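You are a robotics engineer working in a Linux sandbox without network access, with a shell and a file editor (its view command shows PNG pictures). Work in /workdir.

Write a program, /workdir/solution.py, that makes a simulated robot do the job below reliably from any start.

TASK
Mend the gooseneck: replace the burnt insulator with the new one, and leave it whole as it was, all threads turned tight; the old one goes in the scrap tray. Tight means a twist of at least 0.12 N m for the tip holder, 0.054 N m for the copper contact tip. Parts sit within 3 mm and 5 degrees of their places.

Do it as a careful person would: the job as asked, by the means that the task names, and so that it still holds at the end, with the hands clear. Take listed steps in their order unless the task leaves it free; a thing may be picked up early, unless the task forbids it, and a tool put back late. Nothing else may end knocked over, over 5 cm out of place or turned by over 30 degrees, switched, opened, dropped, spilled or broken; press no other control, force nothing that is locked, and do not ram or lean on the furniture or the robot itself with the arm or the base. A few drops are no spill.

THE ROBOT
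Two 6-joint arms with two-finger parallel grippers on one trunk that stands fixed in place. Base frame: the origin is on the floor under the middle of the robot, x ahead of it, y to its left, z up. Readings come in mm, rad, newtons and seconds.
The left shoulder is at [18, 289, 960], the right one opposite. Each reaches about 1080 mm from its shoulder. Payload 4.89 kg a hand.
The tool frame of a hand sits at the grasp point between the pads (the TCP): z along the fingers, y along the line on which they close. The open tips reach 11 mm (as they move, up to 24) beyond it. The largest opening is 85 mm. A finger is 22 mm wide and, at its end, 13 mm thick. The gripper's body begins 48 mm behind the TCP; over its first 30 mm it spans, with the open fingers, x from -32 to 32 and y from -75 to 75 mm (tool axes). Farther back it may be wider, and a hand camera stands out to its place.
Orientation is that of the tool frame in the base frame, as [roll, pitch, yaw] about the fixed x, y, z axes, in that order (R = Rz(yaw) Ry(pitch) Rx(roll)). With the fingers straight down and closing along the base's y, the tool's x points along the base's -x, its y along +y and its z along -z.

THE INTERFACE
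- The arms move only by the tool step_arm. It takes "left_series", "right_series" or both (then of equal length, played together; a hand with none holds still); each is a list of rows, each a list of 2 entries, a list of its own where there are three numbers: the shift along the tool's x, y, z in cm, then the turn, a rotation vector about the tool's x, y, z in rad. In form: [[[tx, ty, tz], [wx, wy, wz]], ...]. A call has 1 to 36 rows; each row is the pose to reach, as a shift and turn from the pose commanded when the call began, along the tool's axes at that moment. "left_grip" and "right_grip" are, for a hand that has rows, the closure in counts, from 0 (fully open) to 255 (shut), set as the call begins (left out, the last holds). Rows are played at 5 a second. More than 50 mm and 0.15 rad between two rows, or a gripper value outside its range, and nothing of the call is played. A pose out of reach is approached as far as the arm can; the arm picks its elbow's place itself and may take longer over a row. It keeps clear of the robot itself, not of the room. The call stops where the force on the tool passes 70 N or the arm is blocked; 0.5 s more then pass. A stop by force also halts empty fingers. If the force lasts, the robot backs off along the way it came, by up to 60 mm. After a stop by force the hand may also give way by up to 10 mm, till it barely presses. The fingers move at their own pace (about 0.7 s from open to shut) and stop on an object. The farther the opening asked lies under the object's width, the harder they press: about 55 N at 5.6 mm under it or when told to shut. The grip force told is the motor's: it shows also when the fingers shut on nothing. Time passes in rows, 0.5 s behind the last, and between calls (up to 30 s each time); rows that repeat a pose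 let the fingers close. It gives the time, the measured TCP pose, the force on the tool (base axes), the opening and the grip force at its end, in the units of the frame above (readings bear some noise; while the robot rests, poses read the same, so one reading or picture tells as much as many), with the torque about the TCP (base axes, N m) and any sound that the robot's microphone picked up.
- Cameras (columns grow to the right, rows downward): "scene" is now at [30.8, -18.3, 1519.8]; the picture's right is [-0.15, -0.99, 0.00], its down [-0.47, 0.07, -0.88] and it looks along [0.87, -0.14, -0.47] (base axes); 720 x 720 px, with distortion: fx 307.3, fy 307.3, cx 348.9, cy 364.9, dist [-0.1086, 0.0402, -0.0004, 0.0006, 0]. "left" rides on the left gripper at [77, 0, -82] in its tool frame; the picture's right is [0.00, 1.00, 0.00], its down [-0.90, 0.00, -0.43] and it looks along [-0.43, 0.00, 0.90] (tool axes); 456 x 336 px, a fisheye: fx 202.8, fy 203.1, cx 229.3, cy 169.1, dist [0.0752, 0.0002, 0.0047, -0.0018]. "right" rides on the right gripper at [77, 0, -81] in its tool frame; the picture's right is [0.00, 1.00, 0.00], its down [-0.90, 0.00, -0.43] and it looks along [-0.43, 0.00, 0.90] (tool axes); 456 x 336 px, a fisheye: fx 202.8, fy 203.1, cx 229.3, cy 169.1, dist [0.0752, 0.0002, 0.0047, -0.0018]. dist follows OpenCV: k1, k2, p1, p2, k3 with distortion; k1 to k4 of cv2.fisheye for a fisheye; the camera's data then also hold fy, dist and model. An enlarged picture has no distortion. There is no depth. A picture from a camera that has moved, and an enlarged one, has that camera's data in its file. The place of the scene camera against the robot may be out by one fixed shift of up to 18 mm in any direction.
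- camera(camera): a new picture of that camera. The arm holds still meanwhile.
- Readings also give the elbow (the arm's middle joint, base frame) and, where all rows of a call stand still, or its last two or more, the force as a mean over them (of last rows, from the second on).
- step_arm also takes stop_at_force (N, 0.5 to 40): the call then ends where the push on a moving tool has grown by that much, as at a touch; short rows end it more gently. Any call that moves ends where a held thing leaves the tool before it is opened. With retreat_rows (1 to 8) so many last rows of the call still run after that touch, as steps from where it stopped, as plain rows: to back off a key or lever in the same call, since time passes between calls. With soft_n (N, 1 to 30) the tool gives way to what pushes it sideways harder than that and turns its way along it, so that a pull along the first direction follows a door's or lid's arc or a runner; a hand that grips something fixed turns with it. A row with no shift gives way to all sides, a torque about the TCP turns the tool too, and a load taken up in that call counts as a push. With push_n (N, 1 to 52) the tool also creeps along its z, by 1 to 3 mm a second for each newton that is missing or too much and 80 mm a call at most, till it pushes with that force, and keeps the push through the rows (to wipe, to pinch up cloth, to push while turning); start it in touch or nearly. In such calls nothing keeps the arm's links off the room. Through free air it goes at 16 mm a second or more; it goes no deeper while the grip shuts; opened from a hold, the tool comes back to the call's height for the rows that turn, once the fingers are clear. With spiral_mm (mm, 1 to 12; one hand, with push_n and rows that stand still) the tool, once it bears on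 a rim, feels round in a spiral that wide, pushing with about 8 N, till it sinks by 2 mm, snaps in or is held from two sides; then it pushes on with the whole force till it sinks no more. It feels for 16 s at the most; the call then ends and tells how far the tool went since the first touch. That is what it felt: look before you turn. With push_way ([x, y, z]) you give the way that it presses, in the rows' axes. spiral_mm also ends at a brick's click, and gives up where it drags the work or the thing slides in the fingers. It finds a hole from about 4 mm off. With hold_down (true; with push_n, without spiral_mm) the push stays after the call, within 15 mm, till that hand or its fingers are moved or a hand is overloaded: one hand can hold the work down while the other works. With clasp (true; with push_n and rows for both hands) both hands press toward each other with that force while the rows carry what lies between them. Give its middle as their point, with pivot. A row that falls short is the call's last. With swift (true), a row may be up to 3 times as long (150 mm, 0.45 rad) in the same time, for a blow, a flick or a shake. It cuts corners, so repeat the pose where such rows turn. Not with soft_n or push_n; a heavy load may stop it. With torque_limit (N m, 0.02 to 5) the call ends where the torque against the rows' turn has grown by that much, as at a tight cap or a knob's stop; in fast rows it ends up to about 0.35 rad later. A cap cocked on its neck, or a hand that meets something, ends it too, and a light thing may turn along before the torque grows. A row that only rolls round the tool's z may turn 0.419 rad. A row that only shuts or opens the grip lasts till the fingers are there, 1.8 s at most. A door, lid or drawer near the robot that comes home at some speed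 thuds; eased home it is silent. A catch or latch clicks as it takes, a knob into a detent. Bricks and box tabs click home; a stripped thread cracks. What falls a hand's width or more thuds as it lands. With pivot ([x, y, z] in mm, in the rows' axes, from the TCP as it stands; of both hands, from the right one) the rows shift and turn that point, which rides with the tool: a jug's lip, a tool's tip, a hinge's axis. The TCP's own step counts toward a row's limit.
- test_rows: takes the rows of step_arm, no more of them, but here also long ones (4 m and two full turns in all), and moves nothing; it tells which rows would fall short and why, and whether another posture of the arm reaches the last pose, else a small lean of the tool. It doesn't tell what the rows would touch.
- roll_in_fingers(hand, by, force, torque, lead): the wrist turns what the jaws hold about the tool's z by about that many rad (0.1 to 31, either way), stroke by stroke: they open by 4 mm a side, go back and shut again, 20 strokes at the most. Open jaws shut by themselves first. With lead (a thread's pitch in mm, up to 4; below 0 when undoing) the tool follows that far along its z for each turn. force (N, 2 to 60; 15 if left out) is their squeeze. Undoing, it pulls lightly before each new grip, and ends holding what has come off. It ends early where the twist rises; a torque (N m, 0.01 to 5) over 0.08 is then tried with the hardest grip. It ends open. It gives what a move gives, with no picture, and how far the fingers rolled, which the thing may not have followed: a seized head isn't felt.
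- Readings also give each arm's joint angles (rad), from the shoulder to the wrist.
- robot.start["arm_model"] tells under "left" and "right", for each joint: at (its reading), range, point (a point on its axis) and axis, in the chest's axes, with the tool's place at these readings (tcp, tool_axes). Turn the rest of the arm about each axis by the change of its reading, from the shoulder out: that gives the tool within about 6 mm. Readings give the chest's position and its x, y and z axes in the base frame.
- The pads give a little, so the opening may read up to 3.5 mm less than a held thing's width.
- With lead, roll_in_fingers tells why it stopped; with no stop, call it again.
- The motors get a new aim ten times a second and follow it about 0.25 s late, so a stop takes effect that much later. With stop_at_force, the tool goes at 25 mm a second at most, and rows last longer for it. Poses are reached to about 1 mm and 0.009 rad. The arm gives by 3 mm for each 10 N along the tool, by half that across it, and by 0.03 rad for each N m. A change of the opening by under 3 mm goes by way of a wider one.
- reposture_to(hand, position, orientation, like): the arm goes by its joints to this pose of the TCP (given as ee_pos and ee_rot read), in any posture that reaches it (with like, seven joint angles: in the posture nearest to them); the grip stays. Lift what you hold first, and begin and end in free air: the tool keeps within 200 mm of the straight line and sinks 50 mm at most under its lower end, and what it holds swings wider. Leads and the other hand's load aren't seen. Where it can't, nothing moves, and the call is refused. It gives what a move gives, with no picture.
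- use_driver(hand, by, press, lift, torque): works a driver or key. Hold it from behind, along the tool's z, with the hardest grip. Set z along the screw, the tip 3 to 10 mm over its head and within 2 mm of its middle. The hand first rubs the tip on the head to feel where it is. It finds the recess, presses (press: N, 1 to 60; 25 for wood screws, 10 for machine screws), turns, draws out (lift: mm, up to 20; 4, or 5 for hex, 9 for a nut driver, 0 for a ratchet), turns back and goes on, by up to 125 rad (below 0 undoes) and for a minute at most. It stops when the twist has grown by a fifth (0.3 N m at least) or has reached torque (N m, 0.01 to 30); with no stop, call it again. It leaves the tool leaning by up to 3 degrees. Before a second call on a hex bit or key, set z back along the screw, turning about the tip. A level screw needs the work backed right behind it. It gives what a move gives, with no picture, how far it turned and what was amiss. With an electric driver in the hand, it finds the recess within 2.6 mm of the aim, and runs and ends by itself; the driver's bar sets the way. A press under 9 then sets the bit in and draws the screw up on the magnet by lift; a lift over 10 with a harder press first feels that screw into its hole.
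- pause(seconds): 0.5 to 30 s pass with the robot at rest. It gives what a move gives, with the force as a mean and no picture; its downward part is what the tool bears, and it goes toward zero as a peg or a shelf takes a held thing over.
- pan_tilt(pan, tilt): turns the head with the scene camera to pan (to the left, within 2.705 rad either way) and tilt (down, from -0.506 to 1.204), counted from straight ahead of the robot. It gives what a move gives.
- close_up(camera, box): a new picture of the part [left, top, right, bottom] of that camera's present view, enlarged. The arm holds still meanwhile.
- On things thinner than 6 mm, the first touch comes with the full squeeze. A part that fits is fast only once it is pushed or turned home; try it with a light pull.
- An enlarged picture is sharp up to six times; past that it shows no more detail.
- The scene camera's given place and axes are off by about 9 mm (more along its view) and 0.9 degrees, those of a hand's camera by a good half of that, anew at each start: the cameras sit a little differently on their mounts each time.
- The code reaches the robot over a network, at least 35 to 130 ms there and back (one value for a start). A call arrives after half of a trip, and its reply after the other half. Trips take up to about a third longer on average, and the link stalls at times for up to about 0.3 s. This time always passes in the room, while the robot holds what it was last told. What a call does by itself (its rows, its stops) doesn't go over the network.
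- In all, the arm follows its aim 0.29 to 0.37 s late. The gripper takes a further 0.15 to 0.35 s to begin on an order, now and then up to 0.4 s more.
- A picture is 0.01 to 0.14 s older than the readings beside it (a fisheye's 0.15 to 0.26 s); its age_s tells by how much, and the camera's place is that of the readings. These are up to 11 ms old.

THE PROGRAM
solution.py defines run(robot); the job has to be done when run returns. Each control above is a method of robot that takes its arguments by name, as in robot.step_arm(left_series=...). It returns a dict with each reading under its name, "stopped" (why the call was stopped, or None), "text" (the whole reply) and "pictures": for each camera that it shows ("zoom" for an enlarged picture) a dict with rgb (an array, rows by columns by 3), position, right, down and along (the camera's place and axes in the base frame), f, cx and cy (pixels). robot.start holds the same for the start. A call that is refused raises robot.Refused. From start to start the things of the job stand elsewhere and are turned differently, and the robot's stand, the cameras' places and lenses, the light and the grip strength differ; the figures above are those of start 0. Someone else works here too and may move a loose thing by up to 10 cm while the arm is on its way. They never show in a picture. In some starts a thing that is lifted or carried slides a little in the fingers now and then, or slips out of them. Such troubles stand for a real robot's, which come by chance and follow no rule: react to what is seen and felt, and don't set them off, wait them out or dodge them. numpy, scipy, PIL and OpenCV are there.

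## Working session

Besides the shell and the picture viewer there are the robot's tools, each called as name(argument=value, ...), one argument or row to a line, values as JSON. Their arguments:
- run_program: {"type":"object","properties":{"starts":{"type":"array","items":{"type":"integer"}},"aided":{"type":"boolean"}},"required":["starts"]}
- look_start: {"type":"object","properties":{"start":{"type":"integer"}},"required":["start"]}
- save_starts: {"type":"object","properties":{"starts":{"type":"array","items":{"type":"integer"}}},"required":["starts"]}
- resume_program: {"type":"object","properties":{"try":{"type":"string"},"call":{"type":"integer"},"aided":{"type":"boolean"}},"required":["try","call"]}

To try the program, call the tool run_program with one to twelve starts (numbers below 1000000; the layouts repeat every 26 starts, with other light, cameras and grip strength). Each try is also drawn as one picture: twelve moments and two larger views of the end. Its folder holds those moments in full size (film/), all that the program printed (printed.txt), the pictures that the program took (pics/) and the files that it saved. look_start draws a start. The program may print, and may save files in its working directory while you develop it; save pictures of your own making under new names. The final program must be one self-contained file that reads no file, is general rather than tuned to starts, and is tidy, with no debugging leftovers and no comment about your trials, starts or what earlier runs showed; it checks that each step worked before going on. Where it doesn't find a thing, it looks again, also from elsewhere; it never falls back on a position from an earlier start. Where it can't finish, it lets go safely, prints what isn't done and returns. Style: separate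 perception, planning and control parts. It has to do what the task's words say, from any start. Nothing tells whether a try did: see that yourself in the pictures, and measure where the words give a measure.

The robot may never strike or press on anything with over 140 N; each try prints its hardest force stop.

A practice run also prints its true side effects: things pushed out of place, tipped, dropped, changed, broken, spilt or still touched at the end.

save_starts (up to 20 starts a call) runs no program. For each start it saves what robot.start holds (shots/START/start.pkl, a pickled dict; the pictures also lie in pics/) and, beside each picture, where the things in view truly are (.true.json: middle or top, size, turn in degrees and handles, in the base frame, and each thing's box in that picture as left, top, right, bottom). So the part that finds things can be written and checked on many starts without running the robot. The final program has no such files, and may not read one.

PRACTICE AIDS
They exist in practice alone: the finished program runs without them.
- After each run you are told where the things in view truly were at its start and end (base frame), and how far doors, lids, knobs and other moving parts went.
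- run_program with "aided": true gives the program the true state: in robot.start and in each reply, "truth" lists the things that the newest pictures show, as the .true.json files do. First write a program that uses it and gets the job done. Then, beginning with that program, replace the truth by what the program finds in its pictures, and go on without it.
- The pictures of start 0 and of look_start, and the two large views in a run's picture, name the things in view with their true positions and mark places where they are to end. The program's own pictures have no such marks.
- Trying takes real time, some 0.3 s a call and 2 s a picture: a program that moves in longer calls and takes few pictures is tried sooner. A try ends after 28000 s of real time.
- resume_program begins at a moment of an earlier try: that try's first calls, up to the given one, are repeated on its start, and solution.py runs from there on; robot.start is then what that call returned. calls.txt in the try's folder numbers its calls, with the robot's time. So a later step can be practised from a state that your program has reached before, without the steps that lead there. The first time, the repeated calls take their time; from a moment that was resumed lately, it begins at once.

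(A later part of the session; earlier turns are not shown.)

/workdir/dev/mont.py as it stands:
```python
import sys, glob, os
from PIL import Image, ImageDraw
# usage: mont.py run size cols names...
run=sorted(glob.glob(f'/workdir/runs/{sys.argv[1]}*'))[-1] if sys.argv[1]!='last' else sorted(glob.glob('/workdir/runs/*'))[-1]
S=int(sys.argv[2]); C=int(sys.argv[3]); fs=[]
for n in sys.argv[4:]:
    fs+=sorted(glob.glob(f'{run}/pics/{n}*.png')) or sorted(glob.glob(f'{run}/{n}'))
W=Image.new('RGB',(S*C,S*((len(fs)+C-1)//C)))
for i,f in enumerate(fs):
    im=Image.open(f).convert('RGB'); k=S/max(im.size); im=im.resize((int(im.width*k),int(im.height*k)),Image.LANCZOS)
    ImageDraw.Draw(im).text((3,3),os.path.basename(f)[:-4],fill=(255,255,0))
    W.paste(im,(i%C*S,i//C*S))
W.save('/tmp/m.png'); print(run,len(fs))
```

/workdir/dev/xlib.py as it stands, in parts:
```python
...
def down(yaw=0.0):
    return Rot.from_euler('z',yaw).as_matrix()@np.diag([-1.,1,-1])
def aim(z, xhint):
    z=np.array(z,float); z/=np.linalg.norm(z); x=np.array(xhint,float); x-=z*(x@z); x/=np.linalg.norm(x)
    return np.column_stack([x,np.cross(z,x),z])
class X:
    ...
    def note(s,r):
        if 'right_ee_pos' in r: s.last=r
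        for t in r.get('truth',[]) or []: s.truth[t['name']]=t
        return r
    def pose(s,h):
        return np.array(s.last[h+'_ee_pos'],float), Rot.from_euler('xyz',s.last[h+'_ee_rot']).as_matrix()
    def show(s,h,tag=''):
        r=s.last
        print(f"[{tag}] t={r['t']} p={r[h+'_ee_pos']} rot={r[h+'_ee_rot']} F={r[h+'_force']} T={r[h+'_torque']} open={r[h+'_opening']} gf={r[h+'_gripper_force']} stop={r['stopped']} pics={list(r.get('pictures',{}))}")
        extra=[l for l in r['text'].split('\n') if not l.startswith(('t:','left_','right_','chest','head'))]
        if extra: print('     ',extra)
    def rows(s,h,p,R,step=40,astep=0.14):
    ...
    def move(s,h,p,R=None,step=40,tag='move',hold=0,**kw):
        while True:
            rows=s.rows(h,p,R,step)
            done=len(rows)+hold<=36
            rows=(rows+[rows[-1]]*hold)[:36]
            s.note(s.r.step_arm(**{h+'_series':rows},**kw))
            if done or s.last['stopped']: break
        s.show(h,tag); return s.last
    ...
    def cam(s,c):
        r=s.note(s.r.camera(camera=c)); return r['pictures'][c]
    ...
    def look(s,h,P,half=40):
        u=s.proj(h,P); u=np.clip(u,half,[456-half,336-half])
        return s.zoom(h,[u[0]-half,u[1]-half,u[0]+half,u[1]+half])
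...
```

run_program(
  starts=[2],
)

```text
start 2: the program ran to its end; ended at 329 s after 146 calls; force stops 0; side effects: none; picture: runs/006_start2/film.png
truly, at the start (base frame, mm): new insulator middle [759.0, -380.0, 747.0], turned -120.0 degrees; long nozzle middle [790.0, -40.0, 916.0], turned -90.0 degrees; burnt insulator middle [790.0, -40.0, 865.0], turned -90.0 degrees; neck scrap top [790.0, 310.0, 744.0], turned -90.0 degrees
truly, at the end (base frame, mm): new insulator middle [759.0, -380.0, 747.0], turned -120.0 degrees; long nozzle middle [790.0, -40.0, 916.0], turned -90.0 degrees; burnt insulator middle [790.0, -40.0, 865.0], turned -90.0 degrees; neck scrap top [790.0, 310.0, 744.0], turned -90.0 degrees; tip block middle [810.0, -270.0, 746.0], turned -90.0 degrees
4 -301.8 -299.7 -300.1 -298.8 -297.4 -297.9 -298.  -300.1 -300.  -299.1 -300.2 -299. ]
60/10 err mean [-0.26  0.46  0.26] std [0.64 0.53 0.59] delta rms [1.02 0.68 0.85]
    [699.  699.2 699.4 699.1 700.5 699.2 700.1 699.3 699.9 699.4 700.7 701.  699.4 699.  700.3 700.4]
    [-300.1 -299.9 -299.4 -299.4 -298.8 -298.6 -299.9 -299.2 -299.3 -299.6 -300.5 -300.  -300.  -298.9 -299.  -300. ]
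60/2 err mean [0.06 0.24 0.14] std [0.53 0.5  0.47] delta rms [0.72 0.68 0.72]
    [699.8 700.3 700.3 701.5 700.1 700.3 700.1 699.7 700.7 699.5 699.7 699.2 699.5 700.4 699.8 700. ]
    [-300.6 -299.5 -300.  -299.5 -299.4 -299.5 -299.9 -300.  -299.8 -299.5 -300.2 -300.9 -299.2 -299.6 -299.8 -298.8]
60/30 saf err mean [ 0.01  0.46 -0.43] std [1.47 1.31 0.82] delta rms [2.05 1.44 0.87]
    [701.4 696.5 699.8 700.9 699.7 701.7 702.2 700.1 699.6 697.4 699.2 699.5 701.1 699.1 701.1 700.9]
    [-298.6 -299.6 -301.3 -299.5 -298.9 -299.9 -301.5 -300.4 -301.3 -298.9 -299.9 -300.7 -298.6 -296.6 -297.6 -299.4]
10/10 err mean [ 0.04 -0.16 -0.09] std [0.49 0.6  0.53] delta rms [0.57 0.68 0.46]
    [699.8 698.8 698.9 700.3 700.2 700.1 700.3 700.2 700.1 700.4 700.2 700.2 700.2 700.5 700.6 699.8]
    [-299.5 -300.3 -300.5 -300.7 -299.5 -300.2 -300.6 -299.3 -299.3 -299.3 -300.1 -300.8 -299.9 -300.8 -301.  -300.8]
10/1 err mean [0.21 0.33 0.06] std [0.38 0.59 0.71] delta rms [0.66 0.8  0.72]
    [700.6 700.2 699.9 700.2 700.  700.6 699.8 700.1 699.5 700.6 700.3 699.9 700.7 699.8 700.9 700.3]
    [-299.6 -299.5 -299.5 -299.4 -299.5 -300.2 -300.1 -298.8 -299.7 -298.7 -300.2 -300.2 -301.  -300.1 -299.1 -299.1]
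3/3 err mean [0.52 0.11 0.23] std [0.39 0.49 0.61] delta rms [0.37 0.49 0.6 ]
    [700.1 700.1 700.1 700.2 700.4 701.3 701.2 701.2 700.3 700.7 700.3 700.6 700.6 700.4 700.5 700.3]
    [-299.1 -299.3 -300.5 -300.3 -300.3 -299.3 -299.3 -299.3 -300.  -300.  -300.1 -300.1 -299.9 -299.8 -300.  -300.9]
0 err mean [ 0.35 -0.9  -0.4 ] std [0.05 0.   0.  ] delta rms [0.08 0.   0.03]
    [700.4 700.4 700.3 700.4 700.3 700.4 700.4 700.4 700.3 700.3 700.4 700.3 700.3 700.3 700.3 700.4]
    [-300.9 -300.9 -300.9 -300.9 -300.9 -300.9 -300.9 -300.9 -300.9 -300.9 -300.9 -300.9 -300.9 -300.9 -300.9 -300.9]
10 soft err mean [ 0.73 -0.56 -0.54] std [0.24 0.24 0.31] delta rms [0.3  0.15 0.43]
    [700.4 700.6 700.5 701.1 701.1 700.5 700.7 700.6 700.7 701.2 700.9 700.5 700.6 700.7 700.6 700.9]
    [-300.7 -300.9 -300.9 -300.7 -300.6 -300.7 -300.7 -300.8 -300.7 -300.6 -300.5 -300.2 -300.4 -300.2 -300.2 -300.2]
```

```bash
cd /workdir/dev; cat >> xlib.py <<'EOF'
Z=np.array([0,0,1.])
class H:
    def __init__(s,x,h):
        s.x=x; s.h=h; s.sync()
    def sync(s): s.p,s.R=s.x.pose(s.h)
    @property
    def pos(s): return s.x.pose(s.h)[0]
    def call(s,rows,**kw):
        r=s.x.note(s.x.r.step_arm(**{s.h+'_series':rows},**kw)); return r
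    def go(s,p,R=None,step=40,fine=True,tag=None,hold=0,**kw):
        p=np.array(p,float); R=s.R if R is None else R
        while True:
            d=s.R.T@(p-s.p); w=Rot.from_matrix(s.R.T@R).as_rotvec()
            L=max(np.linalg.norm(d),1e-6); A=np.linalg.norm(w)
            big=min(step/L,0.14/max(A,1e-6),1); f=[1.0]; sm=min(big,2/L) if fine else big
            while f[-1]-sm>1e-6: f.append(f[-1]-sm); sm=min(big,sm*2)
            f=f[::-1]+[1.0]*hold; part=len(f)>36; f=f[:36]
            r=s.call([[list(map(float,d*k/10)),list(map(float,w*k))] for k in f],**kw)
            s.p=s.p+s.R@d*f[-1]; s.R=s.R@Rot.from_rotvec(w*f[-1]).as_matrix()
            if r['stopped'] or any(k in kw for k in('push_n','soft_n')): s.sync(); break
            if not part: break
        if tag or r['stopped']: s.x.show(s.h,tag)
        return r
    def at(s,p,R=None,tol=0.45,tag=None):
        p=np.array(p,float); s.go(p,R)
        for k in range(8):
            e=s.pos-p
            if np.linalg.norm(e[:2])<tol and abs(e[2])<0.8: break
            s.go(s.p-e*(1 if np.linalg.norm(e)>2 else 0.6),fine=False)
        if tag: s.x.show(s.h,tag+f' k={k}')
    def width(s,w,tag=None):
        c=int(np.clip(round((85.2-w)*3),0,255)); s.call([[[0,0,0],[0,0,0]]],**{s.h+'_grip':c})
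        if tag: s.x.show(s.h,tag)
    def roll(s,**kw):
        s.x.note(s.x.r.roll_in_fingers(hand=s.h,**kw)); s.x.show(s.h,'roll '+str(kw)); s.sync()
def observer(x,N):
    x.move('left',N+[-200,220,1050],aim([0.4,-0.5,-0.6],[-0.5,0.6,0.5]))
    x.move('left',N+[-90,115,900],aim([0.6,-0.75,-0.15],[0,0,1]))
def tr(x,*names):
    for n in names:
        for k,t in x.truth.items():
            if n in k: print('      truth',k,t['centre'],'yaw',t['yaw'],'tilt',t['tilt'],t['foot_top_z'])
EOF
sed -i "s/l.startswith(('t:','left_','right_','chest','head'))/l.startswith(('t:','left_','right_','chest','head','right joints','left joints'))/; s/ pics={list(r.get('pictures',{}))}//" xlib.py
cat > e3.py <<'EOF'
def run(robot):
    x=X(robot)
    N=np.array(x.truth['long nozzle']['centre'][:2]+[0.])
    observer(x,N)
    R=H(x,'right')
    S=[N+[-120,-40-60*k,0] for k in range(6)]
    R.go(S[0]+Z*1000,down()); R.width(20)
    R.go(S[0]+Z*775); R.go(S[0]+Z*755,step=1,stop_at_force=3,tag='table w20')
    R.go(S[0]+Z*1010); R.width(40)
    R.at(N+Z*1000); R.at(N+Z*930,tag='nozzle'); R.width(20,'grip')
    R.go(N+Z*1030,step=5,tag='pulled')
    R.go(S[0]+Z*1030); R.go(S[0]+Z*805); R.go(S[0]+Z*790,step=1,stop_at_force=3,tag='down')
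    R.width(40); R.go(S[0]+Z*1010)
    R.at(N+Z*1000); R.width(32); R.at(N+Z*932,tag='diff'); x.look('left',N+Z*925,45)
    R.width(16,'grip'); x.look('left',N+Z*925,45)
    R.go(N+Z*990,step=2,stop_at_force=6,tag='lift'); x.look('left',N+Z*945,45); tr(x,'diff','copper','holder')
EOF
cat xlib.py e3.py > ../solution.py
```

```text
(no output)
```

run_program(
  starts=[1],
  aided=true,
)

```text
start 1: the program ran to its end; ended at 72 s after 45 calls; force stops 0; side effects: neck diffuser is still touched; picture: runs/007_start1/film.png
truly, at the start (base frame, mm): new insulator middle [840.0, -123.0, 747.0], turned 68.0 degrees; long nozzle middle [790.0, -190.0, 916.0], turned -90.0 degrees; burnt insulator middle [790.0, -190.0, 865.0], turned -90.0 degrees; neck scrap top [790.0, 160.0, 744.0], turned -90.0 degrees
truly, at the end (base frame, mm): new insulator middle [840.0, -123.0, 747.0], turned 68.0 degrees; green seal ring middle [790.0, -190.0, 876.0], turned -90.0 degrees; steel sleeve middle [790.0, -190.0, 888.0], turned -90.0 degrees; gas diffuser middle [791.0, -190.0, 921.0], turned -90.0 degrees; tip holder middle [790.0, -190.0, 912.0], turned -90.0 degrees; copper contact tip middle [790.0, -190.0, 940.0], turned -90.0 degrees; long nozzle middle [670.0, -230.0, 784.0], turned -90.0 degrees; burnt insulator middle [790.0, -190.0, 865.0], turned -90.0 degrees; neck scrap top [790.0, 160.0, 744.0], turned -90.0 degrees; leaflet middle [1031.0, -285.0, 873.0], turned -87.0 degrees; scrap tray middle [790.0, 160.0, 756.0], turned -90.0 degrees; tip block middle [810.0, -420.0, 746.0], turned -90.0 degrees
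] open=85.1 gf=0.1 stop=None
[move] t=7.7 p=[700.2, -75.0, 902.6] rot=[-3.135, -1.417, -0.911] F=[-0.4, -0.4, 0.6] T=[0.01, 0.01, -0.03] open=85.1 gf=0.1 stop=None
[table w20] t=18.1 p=[670.3, -229.9, 764.2] rot=[3.142, 0.002, 3.141] F=[0.5, 0.3, 0.2] T=[-0.02, 0.01, -0.03] open=20.1 gf=0.2 stop=stopped in row 12 (right hand): the force on the tool changed by as much as was asked; the commanded pose now lies on the row's line, as far along as the tool got
      ["stopped in row 12 (right hand): the force on the tool changed by as much as was asked; the commanded pose now lies on the row's line, as far along as the tool got"]
[nozzle k=2] t=31.3 p=[789.7, -189.9, 929.7] rot=[3.142, 0.002, 3.141] F=[0.0, 0.1, -0.2] T=[0.01, 0.03, 0.02] open=40.1 gf=0.1 stop=None
[grip] t=33.4 p=[789.7, -190.3, 929.9] rot=[-3.14, 0.002, 3.141] F=[0.4, -0.8, -0.4] T=[0.01, -0.02, 0.03] open=27.0 gf=43.1 stop=None
[pulled] t=38.3 p=[790.7, -189.7, 1029.8] rot=[-3.14, 0.002, 3.141] F=[-0.2, 0.2, -1.8] T=[-0.01, 0.0, 0.02] open=27.0 gf=42.6 stop=None
      ['heard: pop']
[down] t=45.8 p=[670.1, -230.2, 798.1] rot=[-3.14, 0.0, 3.141] F=[0.1, -0.6, -1.9] T=[0.01, -0.03, -0.03] open=27.0 gf=43.3 stop=stopped in row 11 (right hand): the force on the tool changed by as much as was asked; the commanded pose now lies on the row's line, as far along as the tool got
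      ["stopped in row 11 (right hand): the force on the tool changed by as much as was asked; the commanded pose now lies on the row's line, as far along as the tool got"]
[diff k=7] t=68.5 p=[790.1, -190.2, 931.3] rot=[-3.14, 0.0, 3.141] F=[-0.6, -0.3, -0.1] T=[0.01, 0.0, 0.01] open=31.5 gf=0.0 stop=None
[grip] t=69.9 p=[790.1, -190.1, 931.3] rot=[-3.14, 0.0, 3.141] F=[0.3, -0.6, 0.0] T=[0.01, 0.03, 0.02] open=20.2 gf=16.5 stop=None
[lift] t=72.2 p=[790.2, -190.1, 939.5] rot=[-3.14, 0.0, 3.141] F=[-0.8, 0.5, -2.6] T=[0.02, 0.0, -0.02] open=20.2 gf=17.6 stop=stopped in row 8 (right hand): the force on the tool changed by as much as was asked; the commanded pose now lies on the row's line, as far along as the tool got
      ["stopped in row 8 (right hand): the force on the tool changed by as much as was asked; the commanded pose now lies on the row's line, as far along as the tool got"]
      truth gas diffuser [791.0, -190.0, 921.0] yaw -90.0 tilt 0 [914.0, 928.0]
      truth copper contact tip [790.0, -190.0, 940.0] yaw -90.0 tilt 0 [921.0, 958.0]
      truth tip holder [790.0, -190.0, 912.0] yaw -90.0 tilt 0 [896.0, 928.0]
```

```bash
cd /workdir; d=$(ls -d runs/* | tail -1); tail -1 $d/calls.txt; head -8 $d/printed.txt;  python3 dev/mont.py last 400 4 '*zoom'
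```

```text
45 72.3 s close_up
[move] t=2.6 p=[589.6, 29.5, 1048.7] rot=[-3.042, 0.81, 2.384] F=[0.4, 0.2, 0.2] T=[0.01, 0.01, 0.01] open=85.1 gf=0.1 stop=None
[move] t=7.7 p=[700.2, -75.0, 902.6] rot=[-3.135, -1.417, -0.911] F=[-0.4, -0.4, 0.6] T=[0.01, 0.01, -0.03] open=85.1 gf=0.1 stop=None
[table w20] t=18.1 p=[670.3, -229.9, 764.2] rot=[3.142, 0.002, 3.141] F=[0.5, 0.3, 0.2] T=[-0.02, 0.01, -0.03] open=20.1 gf=0.2 stop=stopped in row 12 (right hand): the force on the tool changed by as much as was asked; the commanded pose now lies on the row's line, as far along as the tool got
      ["stopped in row 12 (right hand): the force on the tool changed by as much as was asked; the commanded pose now lies on the row's line, as far along as the tool got"]
[nozzle k=2] t=31.3 p=[789.7, -189.9, 929.7] rot=[3.142, 0.002, 3.141] F=[0.0, 0.1, -0.2] T=[0.01, 0.03, 0.02] open=40.1 gf=0.1 stop=None
[grip] t=33.4 p=[789.7, -190.3, 929.9] rot=[-3.14, 0.002, 3.141] F=[0.4, -0.8, -0.4] T=[0.01, -0.02, 0.03] open=27.0 gf=43.1 stop=None
[pulled] t=38.3 p=[790.7, -189.7, 1029.8] rot=[-3.14, 0.002, 3.141] F=[-0.2, 0.2, -1.8] T=[-0.01, 0.0, 0.02] open=27.0 gf=42.6 stop=None
      ['heard: pop']
/workdir/runs/007_start1 3
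```

View /tmp/m.png

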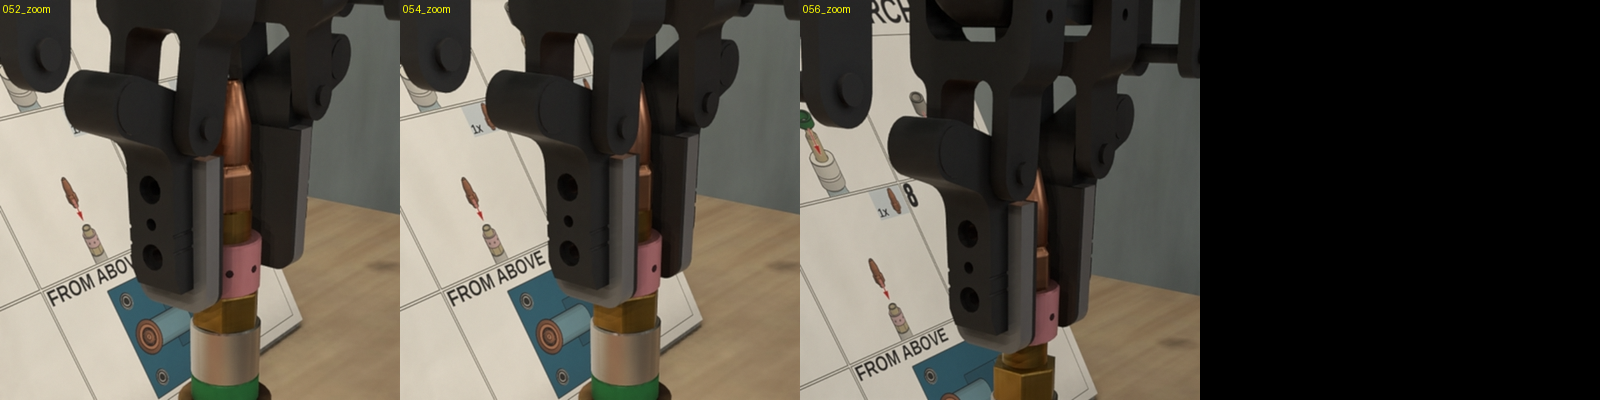

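```bash
cd /workdir/dev; python3 - <<'EOF'
s=open('xlib.py').read()
s=s.replace(" stop={r['stopped']}\")"," stop={(r['stopped'] or '')[:25]}\")").replace("if extra: print('     ',extra)","if extra: print('     ',[e[:400].replace(\"the force on the tool changed by as much as was asked; the commanded pose now lies on the row's line, as far along as the tool got\",'touch') for e in extra])")
open('xlib.py','w').write(s)
EOF
cat > e3.py <<'EOF'
def run(robot):
    x=X(robot)
    N=np.array(x.truth['long nozzle']['centre'][:2]+[0.])
    observer(x,N)
    R=H(x,'right')
    S=[N+[-120,-40-60*k,0] for k in range(6)]
    R.go(N+Z*1010,down()); R.width(40)
    R.at(N+Z*1000); R.at(N+Z*930); R.width(20)
    R.go(N+Z*1030,step=5)
    R.go(S[0]+Z*1030); R.go(S[0]+Z*805); R.go(S[0]+Z*790,step=1,stop_at_force=3)
    R.width(40); R.go(S[0]+Z*1010)
    R.at(N+Z*1000); R.width(24); R.at(N+Z*954,tag='tip'); x.look('left',N+Z*935,35)
    for k in range(6):
        R.roll(by=-6.28,lead=-1,force=20); x.look('left',N+Z*935,35); tr(x,'copper','holder')
        if x.last['right_gripper_force']>3: break
EOF
cat xlib.py e3.py > ../solution.py
```

```text
(no output)
```

run_program(
  starts=[1],
  aided=true,
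)

```text
start 1: the program ran to its end; ended at 217 s after 44 calls; force stops 0; side effects: neck tip is still touched; picture: runs/008_start1/film.png
truly, at the start (base frame, mm): new insulator middle [840.0, -123.0, 747.0], turned 68.0 degrees; long nozzle middle [790.0, -190.0, 916.0], turned -90.0 degrees; burnt insulator middle [790.0, -190.0, 865.0], turned -90.0 degrees; neck scrap top [790.0, 160.0, 744.0], turned -90.0 degrees
truly, at the end (base frame, mm): new insulator middle [840.0, -123.0, 747.0], turned 68.0 degrees; green seal ring middle [790.0, -190.0, 876.0], turned -90.0 degrees; steel sleeve middle [790.0, -190.0, 888.0], turned -90.0 degrees; gas diffuser middle [791.0, -190.0, 913.0], turned -90.0 degrees; tip holder middle [790.0, -190.0, 912.0], turned -90.0 degrees; copper contact tip middle [789.0, -190.0, 950.0], turned 68.0 degrees; long nozzle middle [670.0, -230.0, 784.0], turned -90.0 degrees; burnt insulator middle [790.0, -190.0, 865.0], turned -90.0 degrees; neck scrap top [790.0, 160.0, 744.0], turned -90.0 degrees; leaflet middle [1031.0, -285.0, 873.0], turned -87.0 degrees; scrap tray middle [790.0, 160.0, 756.0], turned -90.0 degrees; tip block middle [810.0, -420.0, 746.0], turned -90.0 degrees
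0.2] T=[0.01, 0.01, 0.01] open=85.1 gf=0.1 stop=
[move] t=7.7 p=[700.6, -74.3, 903.3] rot=[-3.114, -1.422, -0.925] F=[-0.4, -0.4, 0.7] T=[0.01, 0.01, -0.03] open=85.1 gf=0.1 stop=
[None] t=42.4 p=[669.3, -229.6, 797.9] rot=[-3.14, 0.002, 3.141] F=[-0.3, -0.2, -1.5] T=[-0.01, 0.01, 0.0] open=27.2 gf=42.3 stop=stopped in row 10 (right 
      ['stopped in row 10 (right hand): touch']
[tip k=1] t=55.4 p=[790.3, -190.0, 953.8] rot=[-3.14, 0.002, 3.141] F=[-0.6, 0.2, -0.2] T=[-0.02, -0.01, 0.02] open=23.3 gf=0.2 stop=
[roll {'by': -6.28, 'lead': -1, 'force': 20}] t=93.7 p=[790.5, -189.5, 955.1] rot=[-3.14, 0.005, 3.135] F=[-0.2, -0.9, 0.4] T=[0.01, 0.0, -0.02] open=22.1 gf=0.1 stop=
      ['fingers rolled: -6.283', 'strokes: 4']
      truth copper contact tip [790.0, -190.0, 941.0] yaw -91.0 tilt 0 [922.0, 959.0]
      truth tip holder [790.0, -190.0, 912.0] yaw -90.0 tilt 0 [896.0, 928.0]
[roll {'by': -6.28, 'lead': -1, 'force': 20}] t=131.8 p=[790.5, -190.3, 956.1] rot=[-3.139, 0.012, 3.131] F=[0.2, -0.1, 0.1] T=[0.01, -0.03, 0.0] open=22.1 gf=0.0 stop=
      ['fingers rolled: -6.283', 'strokes: 4']
      truth copper contact tip [790.0, -190.0, 942.0] yaw -91.0 tilt 0 [924.0, 961.0]
      truth tip holder [790.0, -190.0, 912.0] yaw -90.0 tilt 0 [896.0, 928.0]
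[roll {'by': -6.28, 'lead': -1, 'force': 20}] t=169.5 p=[790.0, -190.2, 957.5] rot=[-3.138, 0.017, 3.128] F=[0.5, 0.0, 1.3] T=[-0.02, 0.0, -0.01] open=22.1 gf=0.1 stop=
      ['fingers rolled: -6.283', 'strokes: 4']
      truth copper contact tip [790.0, -190.0, 943.0] yaw -91.0 tilt 0 [925.0, 962.0]
      truth tip holder [790.0, -190.0, 912.0] yaw -90.0 tilt 0 [896.0, 928.0]
[roll {'by': -6.28, 'lead': -1, 'force': 20}] t=207.4 p=[789.3, -189.2, 958.9] rot=[-3.14, 0.025, 3.121] F=[0.2, 0.2, -0.8] T=[-0.02, -0.01, 0.0] open=22.1 gf=0.1 stop=
      ['fingers rolled: -6.283', 'strokes: 4']
      truth copper contact tip [790.0, -190.0, 945.0] yaw -92.0 tilt 0 [926.0, 963.0]
      truth tip holder [790.0, -190.0, 912.0] yaw -90.0 tilt 0 [896.0, 928.0]
[roll {'by': -6.28, 'lead': -1, 'force': 20}] t=216.7 p=[788.4, -190.2, 964.5] rot=[-3.135, -0.019, -0.368] F=[0.1, 1.0, 0.1] T=[0.01, -0.03, 0.0] open=14.2 gf=43.4 stop=it has come off its threa
      ['fingers rolled: -2.793', 'strokes: 2', 'stopped: it has come off its thread and is still held']
      truth copper contact tip [789.0, -190.0, 950.0] yaw 68.0 tilt 2 [931.0, 969.0]
      truth tip holder [790.0, -190.0, 912.0] yaw -90.0 tilt 0 [896.0, 928.0]
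```

```bash
cd /workdir; d=$(ls -d runs/* | tail -1); tail -1 $d/calls.txt; python3 dev/mont.py last 300 6 '*zoom'
```

```text
44 216.8 s close_up
/workdir/runs/008_start1 6
```

View /tmp/m.png

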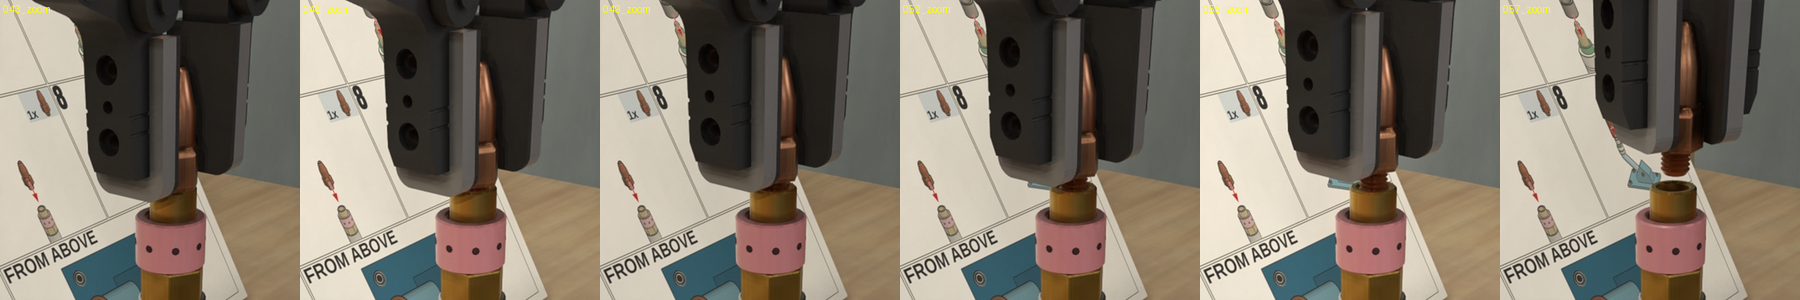

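```bash
cd /workdir/dev; sed -n 25,36p ../runs/008_start1/calls.txt; cat >> xlib.py <<'EOF'
def yaw_of(R): return math.atan2(-R[1,0],-R[0,0])
def spin(R,a,pitch=0,rate=0.4,tag=None,**kw):
    n=int(math.ceil(abs(a)/rate)); 
    rows=[[[0,0,pitch*a/2/math.pi*k/n/10],[0,0,a*k/n]] for k in range(1,n+1)]
    r=R.call(rows,**kw)
    if r['stopped'] or 'push_n' in kw or 'soft_n' in kw: R.sync()
    else: R.p=R.p+R.R[:,2]*pitch*a/2/math.pi; R.R=R.R@Rot.from_rotvec([0,0,a]).as_matrix()
    if tag: R.x.show(R.h,tag+' q6=%.2f'%r[R.h+'_joint angles'][6])
    return r
def mean(x,h,t=1.0,tag='mean'):
    x.note(x.r.pause(seconds=t)); x.show(h,tag)
EOF
cat > e4.py <<'EOF'
def run(robot):
    x=X(robot); R=H(x,'right')
    N=np.array([790,-190,0.])
    R.at(N+Z*954,down(0))
    for a in (0,0.26,0.52):
        R.go(R.p,down(a)); R.width(8,'probe %.2f'%a); R.width(22)
    spin(R,3.0,tag='back'); R.go(N+Z*954,down(-2.618)); R.at(N+Z*954); x.show('right','start')
    R.width(6,'grip'); mean(x,'right')
    for k in range(6): spin(R,-0.02,rate=0.01,tag='break'); 
    x.look('left',N+Z*935,35); tr(x,'copper')
    spin(R,-5.236+0.12,1.25,tag='stroke')
    for k in range(5):
        p=R.p.copy(); R.go(p+Z*1.5,fine=False,hold=2,tag='pull'); R.go(p,fine=False)
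        x.look('left',N+Z*935,35); tr(x,'copper')
        if k==4: break
        R.width(22); spin(R,5.236); R.at(N+Z*R.p[2]); R.width(6,'grip')
        spin(R,-5.236,1.25,tag='stroke')
EOF
cat xlib.py e4.py > ../solution.py
```

```text
25 44.1 s step_arm
26 46.6 s step_arm
27 48.7 s step_arm
28 49.7 s step_arm
29 50.6 s step_arm
30 51.5 s step_arm
31 52.8 s step_arm
32 54.5 s step_arm
33 55.4 s step_arm
34 55.5 s close_up
35 93.7 s roll_in_fingers
36 93.7 s close_up
```

resume_program(
  try="008_start1",
  call=33,
  aided=true,
)

```text
start 1: the program ran to its end; ended at 149 s after 64 calls; force stops 0; side effects: neck tip is still touched; picture: runs/009_start1/film.png
truly, at the start (base frame, mm): new insulator middle [840.0, -123.0, 747.0], turned 68.0 degrees; long nozzle middle [790.0, -190.0, 916.0], turned -90.0 degrees; burnt insulator middle [790.0, -190.0, 865.0], turned -90.0 degrees; neck scrap top [790.0, 160.0, 744.0], turned -90.0 degrees
truly, at the end (base frame, mm): new insulator middle [840.0, -123.0, 747.0], turned 68.0 degrees; green seal ring middle [790.0, -190.0, 876.0], turned -90.0 degrees; steel sleeve middle [790.0, -190.0, 888.0], turned -90.0 degrees; gas diffuser middle [790.0, -190.0, 913.0], turned -90.0 degrees; tip holder middle [790.0, -190.0, 912.0], turned -90.0 degrees; copper contact tip middle [790.0, -190.0, 945.0], turned -30.0 degrees; long nozzle middle [670.0, -229.0, 784.0], turned -90.0 degrees; burnt insulator middle [790.0, -190.0, 865.0], turned -90.0 degrees; neck scrap top [790.0, 160.0, 744.0], turned -90.0 degrees; leaflet middle [1031.0, -285.0, 873.0], turned -87.0 degrees; scrap tray middle [790.0, 160.0, 756.0], turned -90.0 degrees; tip block middle [810.0, -420.0, 746.0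], turned -90.0 degrees
18, -0.13] open=12.2 gf=27.4 stop=
[break q6=2.63] t=81.8 p=[790.0, -190.3, 953.8] rot=[-3.14, -0.003, 0.641] F=[4.2, 0.4, -0.4] T=[-0.01, -0.15, -0.07] open=12.2 gf=28.3 stop=
[stroke q6=-2.49] t=85.2 p=[790.2, -190.3, 954.9] rot=[3.136, 0.0, -0.518] F=[0.8, -2.9, 0.3] T=[-0.05, 0.01, -0.01] open=12.2 gf=27.8 stop=
[pull] t=86.5 p=[790.2, -190.4, 954.9] rot=[3.138, 0.002, -0.522] F=[-0.2, -1.3, -6.0] T=[0.0, 0.0, 0.04] open=12.2 gf=27.5 stop=
      truth copper contact tip [790.0, -190.0, 941.0] yaw -151.0 tilt 0 [922.0, 959.0]
[grip] t=99.2 p=[789.9, -190.3, 955.5] rot=[-3.14, -0.002, 0.525] F=[0.3, -0.3, 0.5] T=[-0.01, -0.02, -0.03] open=12.5 gf=28.1 stop=
[stroke q6=-2.49] t=102.7 p=[789.6, -190.2, 956.7] rot=[3.142, -0.001, -0.524] F=[0.2, 0.0, 0.7] T=[-0.02, 0.02, -0.02] open=12.5 gf=28.3 stop=
[pull] t=104.0 p=[789.6, -190.2, 956.7] rot=[3.142, -0.001, -0.525] F=[0.5, -0.1, -1.4] T=[-0.02, 0.0, -0.01] open=12.5 gf=28.1 stop=
      truth copper contact tip [790.0, -190.0, 942.0] yaw 149.0 tilt 0 [923.0, 960.0]
[grip] t=113.5 p=[790.3, -190.2, 955.4] rot=[-3.136, 0.002, 0.527] F=[-0.4, -3.6, 0.1] T=[-0.02, 0.04, 0.0] open=12.3 gf=27.9 stop=
[stroke q6=-2.49] t=117.0 p=[790.0, -190.4, 956.3] rot=[3.14, 0.0, -0.522] F=[3.5, 0.6, -1.6] T=[-0.05, 0.0, 0.0] open=12.3 gf=27.7 stop=
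[pull] t=118.3 p=[789.9, -190.4, 956.3] rot=[3.14, 0.0, -0.52] F=[3.2, -0.5, -5.0] T=[0.03, -0.08, 0.03] open=12.3 gf=28.1 stop=
      truth copper contact tip [790.0, -190.0, 943.0] yaw 90.0 tilt 0 [924.0, 961.0]
[grip] t=129.4 p=[790.2, -190.1, 957.1] rot=[-3.138, 0.001, 0.523] F=[0.3, 0.0, 0.1] T=[-0.02, 0.04, 0.01] open=12.3 gf=27.3 stop=
[stroke q6=-2.49] t=132.9 p=[790.2, -190.5, 958.0] rot=[3.136, 0.0, -0.524] F=[0.2, -2.2, 1.1] T=[-0.03, 0.0, 0.01] open=12.3 gf=27.5 stop=
[pull] t=134.2 p=[790.2, -190.6, 958.0] rot=[3.14, 0.002, -0.518] F=[0.5, -4.1, -1.4] T=[-0.13, -0.03, 0.0] open=12.3 gf=27.4 stop=
      truth copper contact tip [790.0, -190.0, 944.0] yaw 30.0 tilt 0 [925.0, 962.0]
[grip] t=143.3 p=[789.9, -190.4, 957.8] rot=[-3.14, -0.002, 0.527] F=[0.4, -1.1, -0.7] T=[-0.01, 0.02, 0.01] open=12.5 gf=27.8 stop=
[stroke q6=-2.49] t=146.8 p=[789.7, -190.0, 958.9] rot=[3.142, 0.003, -0.524] F=[1.0, -0.9, -0.4] T=[-0.02, 0.02, -0.03] open=12.5 gf=28.1 stop=
[pull] t=148.1 p=[789.3, -190.1, 959.8] rot=[-3.141, 0.0, -0.524] F=[2.4, -1.0, 0.5] T=[0.01, -0.07, -0.02] open=12.5 gf=28.0 stop=
      truth copper contact tip [790.0, -190.0, 945.0] yaw -30.0 tilt 0 [926.0, 963.0]
```

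```bash
cd /workdir; d=$(ls -d runs/* | tail -1); tail -1 $d/calls.txt; head -22 $d/printed.txt;  python3 dev/mont.py last 300 6 '*zoom'
```

```text
97 149.0 s close_up
[probe 0.00] t=58.1 p=[790.3, -190.4, 954.1] rot=[3.142, 0.002, 3.14] F=[-0.2, -3.3, 0.0] T=[-0.22, -0.01, 0.01] open=14.2 gf=28.9 stop=
[probe 0.26] t=61.8 p=[790.3, -190.1, 954.2] rot=[-3.138, 0.003, -2.875] F=[3.0, -2.8, -0.2] T=[0.05, 0.0, -0.01] open=13.8 gf=25.1 stop=
[probe 0.52] t=66.8 p=[790.1, -190.2, 954.4] rot=[3.14, -0.007, -2.622] F=[-0.3, 0.2, -0.1] T=[0.03, -0.03, 0.0] open=12.4 gf=22.0 stop=
[back q6=2.61] t=70.5 p=[790.2, -190.4, 953.9] rot=[-3.14, 0.0, 0.662] F=[0.3, -0.3, 0.5] T=[-0.01, 0.01, -0.05] open=21.6 gf=0.2 stop=
[start] t=72.3 p=[790.2, -190.3, 953.7] rot=[-3.14, 0.0, 0.524] F=[0.0, 0.1, -0.2] T=[-0.02, 0.0, -0.03] open=21.6 gf=0.1 stop=
[grip] t=73.6 p=[790.2, -190.3, 953.7] rot=[-3.14, 0.0, 0.524] F=[0.3, -0.5, -0.4] T=[-0.01, -0.01, 0.0] open=12.2 gf=27.9 stop=
[mean] t=75.1 p=[790.2, -190.3, 953.7] rot=[-3.14, 0.0, 0.524] F=[0.2, -0.6, -0.9] T=[-0.02, 0.0, 0.02] open=12.2 gf=27.4 stop=
[break q6=2.73] t=76.2 p=[790.1, -190.3, 953.7] rot=[-3.14, -0.004, 0.541] F=[3.4, 2.9, 0.0] T=[0.02, 0.0, -0.05] open=12.2 gf=27.8 stop=
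[break q6=2.71] t=77.3 p=[790.0, -190.3, 953.7] rot=[-3.14, -0.004, 0.562] F=[3.8, 1.0, -0.6] T=[0.0, -0.05, -0.07] open=12.2 gf=27.9 stop=
[break q6=2.69] t=78.5 p=[790.1, -190.2, 953.8] rot=[-3.14, 0.0, 0.583] F=[3.5, -1.6, 1.6] T=[-0.01, -0.16, -0.08] open=12.2 gf=27.8 stop=
[break q6=2.67] t=79.6 p=[790.0, -190.3, 953.8] rot=[-3.14, -0.002, 0.599] F=[3.5, 0.7, -0.9] T=[0.05, 0.01, -0.09] open=12.2 gf=27.6 stop=
[break q6=2.65] t=80.7 p=[790.0, -190.3, 953.8] rot=[-3.14, -0.002, 0.62] F=[7.6, 1.4, 0.2] T=[0.02, -0.18, -0.13] open=12.2 gf=27.4 stop=
[break q6=2.63] t=81.8 p=[790.0, -190.3, 953.8] rot=[-3.14, -0.003, 0.641] F=[4.2, 0.4, -0.4] T=[-0.01, -0.15, -0.07] open=12.2 gf=28.3 stop=
[stroke q6=-2.49] t=85.2 p=[790.2, -190.3, 954.9] rot=[3.136, 0.0, -0.518] F=[0.8, -2.9, 0.3] T=[-0.05, 0.01, -0.01] open=12.2 gf=27.8 stop=
[pull] t=86.5 p=[790.2, -190.4, 954.9] rot=[3.138, 0.002, -0.522] F=[-0.2, -1.3, -6.0] T=[0.0, 0.0, 0.04] open=12.2 gf=27.5 stop=
      truth copper contact tip [790.0, -190.0, 941.0] yaw -151.0 tilt 0 [922.0, 959.0]
[grip] t=99.2 p=[789.9, -190.3, 955.5] rot=[-3.14, -0.002, 0.525] F=[0.3, -0.3, 0.5] T=[-0.01, -0.02, -0.03] open=12.5 gf=28.1 stop=
[stroke q6=-2.49] t=102.7 p=[789.6, -190.2, 956.7] rot=[3.142, -0.001, -0.524] F=[0.2, 0.0, 0.7] T=[-0.02, 0.02, -0.02] open=12.5 gf=28.3 stop=
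[pull] t=104.0 p=[789.6, -190.2, 956.7] rot=[3.142, -0.001, -0.525] F=[0.5, -0.1, -1.4] T=[-0.02, 0.0, -0.01] open=12.5 gf=28.1 stop=
      truth copper contact tip [790.0, -190.0, 942.0] yaw 149.0 tilt 0 [923.0, 960.0]
[grip] t=113.5 p=[790.3, -190.2, 955.4] rot=[-3.136, 0.002, 0.527] F=[-0.4, -3.6, 0.1] T=[-0.02, 0.04, 0.0] open=12.3 gf=27.9 stop=
[stroke q6=-2.49] t=117.0 p=[790.0, -190.4, 956.3] rot=[3.14, 0.0, -0.522] F=[3.5, 0.6, -1.6] T=[-0.05, 0.0, 0.0] open=12.3 gf=27.7 stop=
/workdir/runs/009_start1 6
```

```bash
cd /workdir/dev; cat >> xlib.py <<'EOF'
def unscrew(x,R,N,w,pitch,name,first=False,nmax=8):
    for k in range(nmax):
        if k or not first:
            R.width(w+10); spin(R,5.236); R.at(N+Z*R.p[2])
        R.width(w-7)
        spin(R,-5.236,pitch,tag='stroke')
        p=R.p.copy(); z0=R.pos[2]; R.go(p+Z*3,fine=False,step=1.5,hold=2,tag='pull')
        if x.last['right_force'][2]>-2.5 and R.pos[2]-z0>1.5: break
        R.go(p,fine=False)
    x.look('left',N+Z*(R.p[2]-25),35); tr(x,name)
def setdown(x,R,P,z,w,yaw=0):
    R.go([*R.p[:2],max(R.p[2],z+40)]); R.go([P[0],P[1],R.p[2]],down(yaw)); R.go([P[0],P[1],z+12]); R.at([P[0],P[1],z+6]); R.go([P[0],P[1],z-5],step=1,stop_at_force=3,tag='down')
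    R.width(w+12); R.go(R.p+Z*60)
EOF
cat > e5.py <<'EOF'
def run(robot):
    x=X(robot); R=H(x,'right')
    N=np.array([790,-190,0.]); B=np.array([810,-420,0.])
    S=[N+[-120,-40-60*k,0] for k in range(6)]
    unscrew(x,R,N,12,1.25,'copper')
    R.go(N+Z*985,step=3); R.go(B+[0,20,985],down(0)); R.go(B+[0,20,830]); x.cam('right'); x.look('right',B+Z*752,60);  tr(x,'copper','block')
    R.at(B+[0,20,789]); R.go(B+[0,20,770],step=1,stop_at_force=3,tag='in block'); x.cam('right'); tr(x,'copper','block')
    R.width(24); R.go(R.p+Z*60); x.look('right',B+Z*752,60); tr(x,'copper','block')
    R.go(B+[0,20,980]); R.go(N+Z*980); R.width(32); R.at(N+Z*932); R.width(14,'diff'); R.go(N+Z*965,step=2,stop_at_force=8,tag='lift'); x.look('left',N+Z*925,35); tr(x,'diff')
    setdown(x,R,S[1],766,20)
    R.go([*R.p[:2],980]); R.go(N+Z*980,down(-2.094)); R.width(28); R.at(N+Z*921.5); x.look('left',N+Z*905,35)
    R.width(10,'grip holder')
    for k in range(8): spin(R,-0.02,rate=0.01,tag='break')
    spin(R,0.16); spin(R,0.1);  x.show('right','tight again'); R.width(28); R.go(R.p,down(-3.14+0.35)); R.go(R.p,down(-2.094))
    R.width(10); spin(R,-4.189,1.5,tag='stroke');  x.look('left',N+Z*905,35); tr(x,'holder')
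    R.width(28); spin(R,4.189);R.at(N+Z*R.p[2]); R.width(10); spin(R,-4.189,1.5,tag='stroke');  x.look('left',N+Z*905,35); tr(x,'holder')
EOF
cat xlib.py e5.py > ../solution.py
```

```text
(no output)
```

resume_program(
  try="009_start1",
  call=97,
  aided=true,
)

```text
start 1: the program ran to its end; ended at 273 s after 87 calls; force stops 0; side effects: neck holder is still touched; picture: runs/010_start1/film.png
truly, at the start (base frame, mm): new insulator middle [840.0, -123.0, 747.0], turned 68.0 degrees; long nozzle middle [790.0, -190.0, 916.0], turned -90.0 degrees; burnt insulator middle [790.0, -190.0, 865.0], turned -90.0 degrees; neck scrap top [790.0, 160.0, 744.0], turned -90.0 degrees
truly, at the end (base frame, mm): new insulator middle [840.0, -123.0, 747.0], turned 68.0 degrees; green seal ring middle [790.0, -190.0, 876.0], turned -90.0 degrees; steel sleeve middle [790.0, -190.0, 888.0], turned -90.0 degrees; gas diffuser middle [671.0, -289.0, 747.0], turned -90.0 degrees; tip holder middle [790.0, -190.0, 914.0], turned 30.0 degrees; copper contact tip middle [809.0, -400.0, 763.0], turned 119.0 degrees; long nozzle middle [671.0, -227.0, 784.0], turned -86.0 degrees; burnt insulator middle [790.0, -190.0, 865.0], turned -90.0 degrees; leaflet middle [1031.0, -285.0, 873.0], turned -87.0 degrees; tip block middle [810.0, -422.0, 746.0], turned -90.0 degrees; scrap tray middle [790.0, 160.0, 756.0], turned -90.0 degrees
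19.0 tilt 0 [745.0, 782.0]
      truth tip block [810.0, -422.0, 746.0] yaw -90.0 tilt 0 [740.0, 752.0]
[diff] t=202.3 p=[789.7, -190.1, 932.5] rot=[3.138, 0.002, -3.141] F=[-1.0, -0.6, 0.1] T=[-0.04, 0.0, 0.02] open=20.0 gf=25.5 stop=
[lift] t=206.4 p=[790.4, -189.3, 965.8] rot=[3.138, 0.002, -3.141] F=[0.1, 0.4, -0.5] T=[0.02, -0.01, 0.02] open=20.0 gf=26.0 stop=
      truth gas diffuser [791.0, -189.0, 946.0] yaw -90.0 tilt 0 [939.0, 953.0]
[down] t=221.0 p=[670.9, -289.8, 766.2] rot=[-3.14, -0.002, 3.141] F=[-0.1, 0.8, -0.1] T=[0.01, -0.01, -0.01] open=20.0 gf=26.3 stop=stopped in row 8 (right h
      ['stopped in row 8 (right hand): touch']
[grip holder] t=239.2 p=[790.0, -190.0, 921.5] rot=[3.141, 0.003, 1.044] F=[1.1, 0.3, 0.0] T=[0.01, 0.0, 0.01] open=17.0 gf=32.8 stop=
[break q6=2.21] t=240.3 p=[790.1, -190.0, 921.5] rot=[3.141, 0.003, 1.061] F=[0.0, -1.6, 0.1] T=[-0.01, -0.01, -0.01] open=17.0 gf=31.7 stop=
[break q6=2.19] t=241.4 p=[790.1, -190.0, 921.5] rot=[3.141, 0.004, 1.086] F=[0.8, -1.3, 0.1] T=[-0.04, -0.02, -0.04] open=17.0 gf=31.7 stop=
[break q6=2.17] t=242.5 p=[790.0, -190.0, 921.5] rot=[-3.141, 0.004, 1.103] F=[-0.7, 0.1, 0.3] T=[0.03, -0.01, -0.02] open=17.0 gf=32.5 stop=
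[break q6=2.15] t=244.5 p=[790.0, -190.0, 921.5] rot=[3.141, 0.004, 1.122] F=[-0.6, 0.1, -3.2] T=[0.02, -0.05, 0.01] open=17.0 gf=32.5 stop=
[break q6=2.13] t=245.6 p=[790.0, -189.9, 921.5] rot=[3.141, 0.003, 1.147] F=[-0.5, -0.3, -0.6] T=[-0.01, 0.02, -0.02] open=17.0 gf=32.4 stop=
[break q6=2.11] t=246.7 p=[790.0, -189.9, 921.5] rot=[3.141, 0.004, 1.166] F=[0.0, -0.6, 0.2] T=[0.0, 0.0, 0.0] open=17.0 gf=32.1 stop=
[break q6=2.09] t=247.8 p=[790.0, -189.9, 921.5] rot=[3.142, 0.003, 1.185] F=[-0.6, -1.3, -2.9] T=[0.0, -0.02, 0.01] open=17.0 gf=32.6 stop=
[break q6=2.07] t=248.9 p=[790.0, -189.9, 921.5] rot=[3.141, 0.003, 1.201] F=[-0.3, -1.2, -1.0] T=[0.02, -0.02, -0.01] open=17.0 gf=32.3 stop=
[tight again] t=250.7 p=[790.1, -189.9, 921.5] rot=[-3.141, 0.002, 0.948] F=[0.1, -3.4, -1.3] T=[0.05, -0.06, 0.05] open=17.0 gf=32.1 stop=
[stroke q6=-1.97] t=261.5 p=[790.8, -191.7, 922.9] rot=[3.14, -0.007, -1.044] F=[4.8, -5.3, -2.2] T=[-0.2, -0.02, -0.04] open=16.9 gf=40.3 stop=
      truth tip holder [790.0, -190.0, 913.0] yaw 150.0 tilt 0 [897.0, 929.0]
[stroke q6=-1.97] t=273.4 p=[790.3, -190.8, 923.5] rot=[3.138, 0.002, -1.049] F=[0.8, -1.4, 2.3] T=[0.03, 0.04, 0.0] open=16.6 gf=32.5 stop=
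      truth tip holder [790.0, -190.0, 914.0] yaw 30.0 tilt 0 [898.0, 930.0]
```

```bash
cd /workdir; d=$(ls -d runs/* | tail -1); tail -1 $d/calls.txt; head -22 $d/printed.txt;  python3 dev/mont.py last 360 5 '*'
```

```text
184 273.4 s close_up
[stroke q6=-2.49] t=165.5 p=[790.2, -190.0, 960.0] rot=[3.136, 0.0, -0.521] F=[1.5, -3.4, -0.5] T=[-0.03, -0.06, 0.03] open=12.4 gf=29.0 stop=
[pull] t=167.0 p=[789.9, -189.0, 963.0] rot=[-3.14, 0.005, -0.52] F=[-0.3, -0.6, -0.1] T=[0.0, -0.02, 0.0] open=12.4 gf=28.3 stop=
      truth copper contact tip [790.0, -189.0, 948.0] yaw -91.0 tilt 1 [929.0, 967.0]
      truth copper contact tip [810.0, -399.0, 815.0] yaw 119.0 tilt 1 [797.0, 834.0]
      truth tip block [810.0, -420.0, 746.0] yaw -90.0 tilt 0 [740.0, 752.0]
[in block] t=186.0 p=[809.8, -400.0, 778.7] rot=[3.138, 0.002, -3.141] F=[0.2, 0.2, 1.3] T=[0.01, -0.05, -0.02] open=12.4 gf=27.6 stop=stopped in row 12 (right 
      ['stopped in row 12 (right hand): touch']
      truth copper contact tip [810.0, -400.0, 764.0] yaw 119.0 tilt 1 [745.0, 782.0]
      truth tip block [810.0, -422.0, 746.0] yaw -90.0 tilt 0 [740.0, 752.0]
      truth copper contact tip [809.0, -400.0, 763.0] yaw 119.0 tilt 0 [745.0, 782.0]
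      truth tip block [810.0, -422.0, 746.0] yaw -90.0 tilt 0 [740.0, 752.0]
[diff] t=202.3 p=[789.7, -190.1, 932.5] rot=[3.138, 0.002, -3.141] F=[-1.0, -0.6, 0.1] T=[-0.04, 0.0, 0.02] open=20.0 gf=25.5 stop=
[lift] t=206.4 p=[790.4, -189.3, 965.8] rot=[3.138, 0.002, -3.141] F=[0.1, 0.4, -0.5] T=[0.02, -0.01, 0.02] open=20.0 gf=26.0 stop=
      truth gas diffuser [791.0, -189.0, 946.0] yaw -90.0 tilt 0 [939.0, 953.0]
[down] t=221.0 p=[670.9, -289.8, 766.2] rot=[-3.14, -0.002, 3.141] F=[-0.1, 0.8, -0.1] T=[0.01, -0.01, -0.01] open=20.0 gf=26.3 stop=stopped in row 8 (right h
      ['stopped in row 8 (right hand): touch']
[grip holder] t=239.2 p=[790.0, -190.0, 921.5] rot=[3.141, 0.003, 1.044] F=[1.1, 0.3, 0.0] T=[0.01, 0.0, 0.01] open=17.0 gf=32.8 stop=
[break q6=2.21] t=240.3 p=[790.1, -190.0, 921.5] rot=[3.141, 0.003, 1.061] F=[0.0, -1.6, 0.1] T=[-0.01, -0.01, -0.01] open=17.0 gf=31.7 stop=
[break q6=2.19] t=241.4 p=[790.1, -190.0, 921.5] rot=[3.141, 0.004, 1.086] F=[0.8, -1.3, 0.1] T=[-0.04, -0.02, -0.04] open=17.0 gf=31.7 stop=
[break q6=2.17] t=242.5 p=[790.0, -190.0, 921.5] rot=[-3.141, 0.004, 1.103] F=[-0.7, 0.1, 0.3] T=[0.03, -0.01, -0.02] open=17.0 gf=32.5 stop=
[break q6=2.15] t=244.5 p=[790.0, -190.0, 921.5] rot=[3.141, 0.004, 1.122] F=[-0.6, 0.1, -3.2] T=[0.02, -0.05, 0.01] open=17.0 gf=32.5 stop=
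[break q6=2.13] t=245.6 p=[790.0, -189.9, 921.5] rot=[3.141, 0.003, 1.147] F=[-0.5, -0.3, -0.6] T=[-0.01, 0.02, -0.02] open=17.0 gf=32.4 stop=
/workdir/runs/010_start1 10
```

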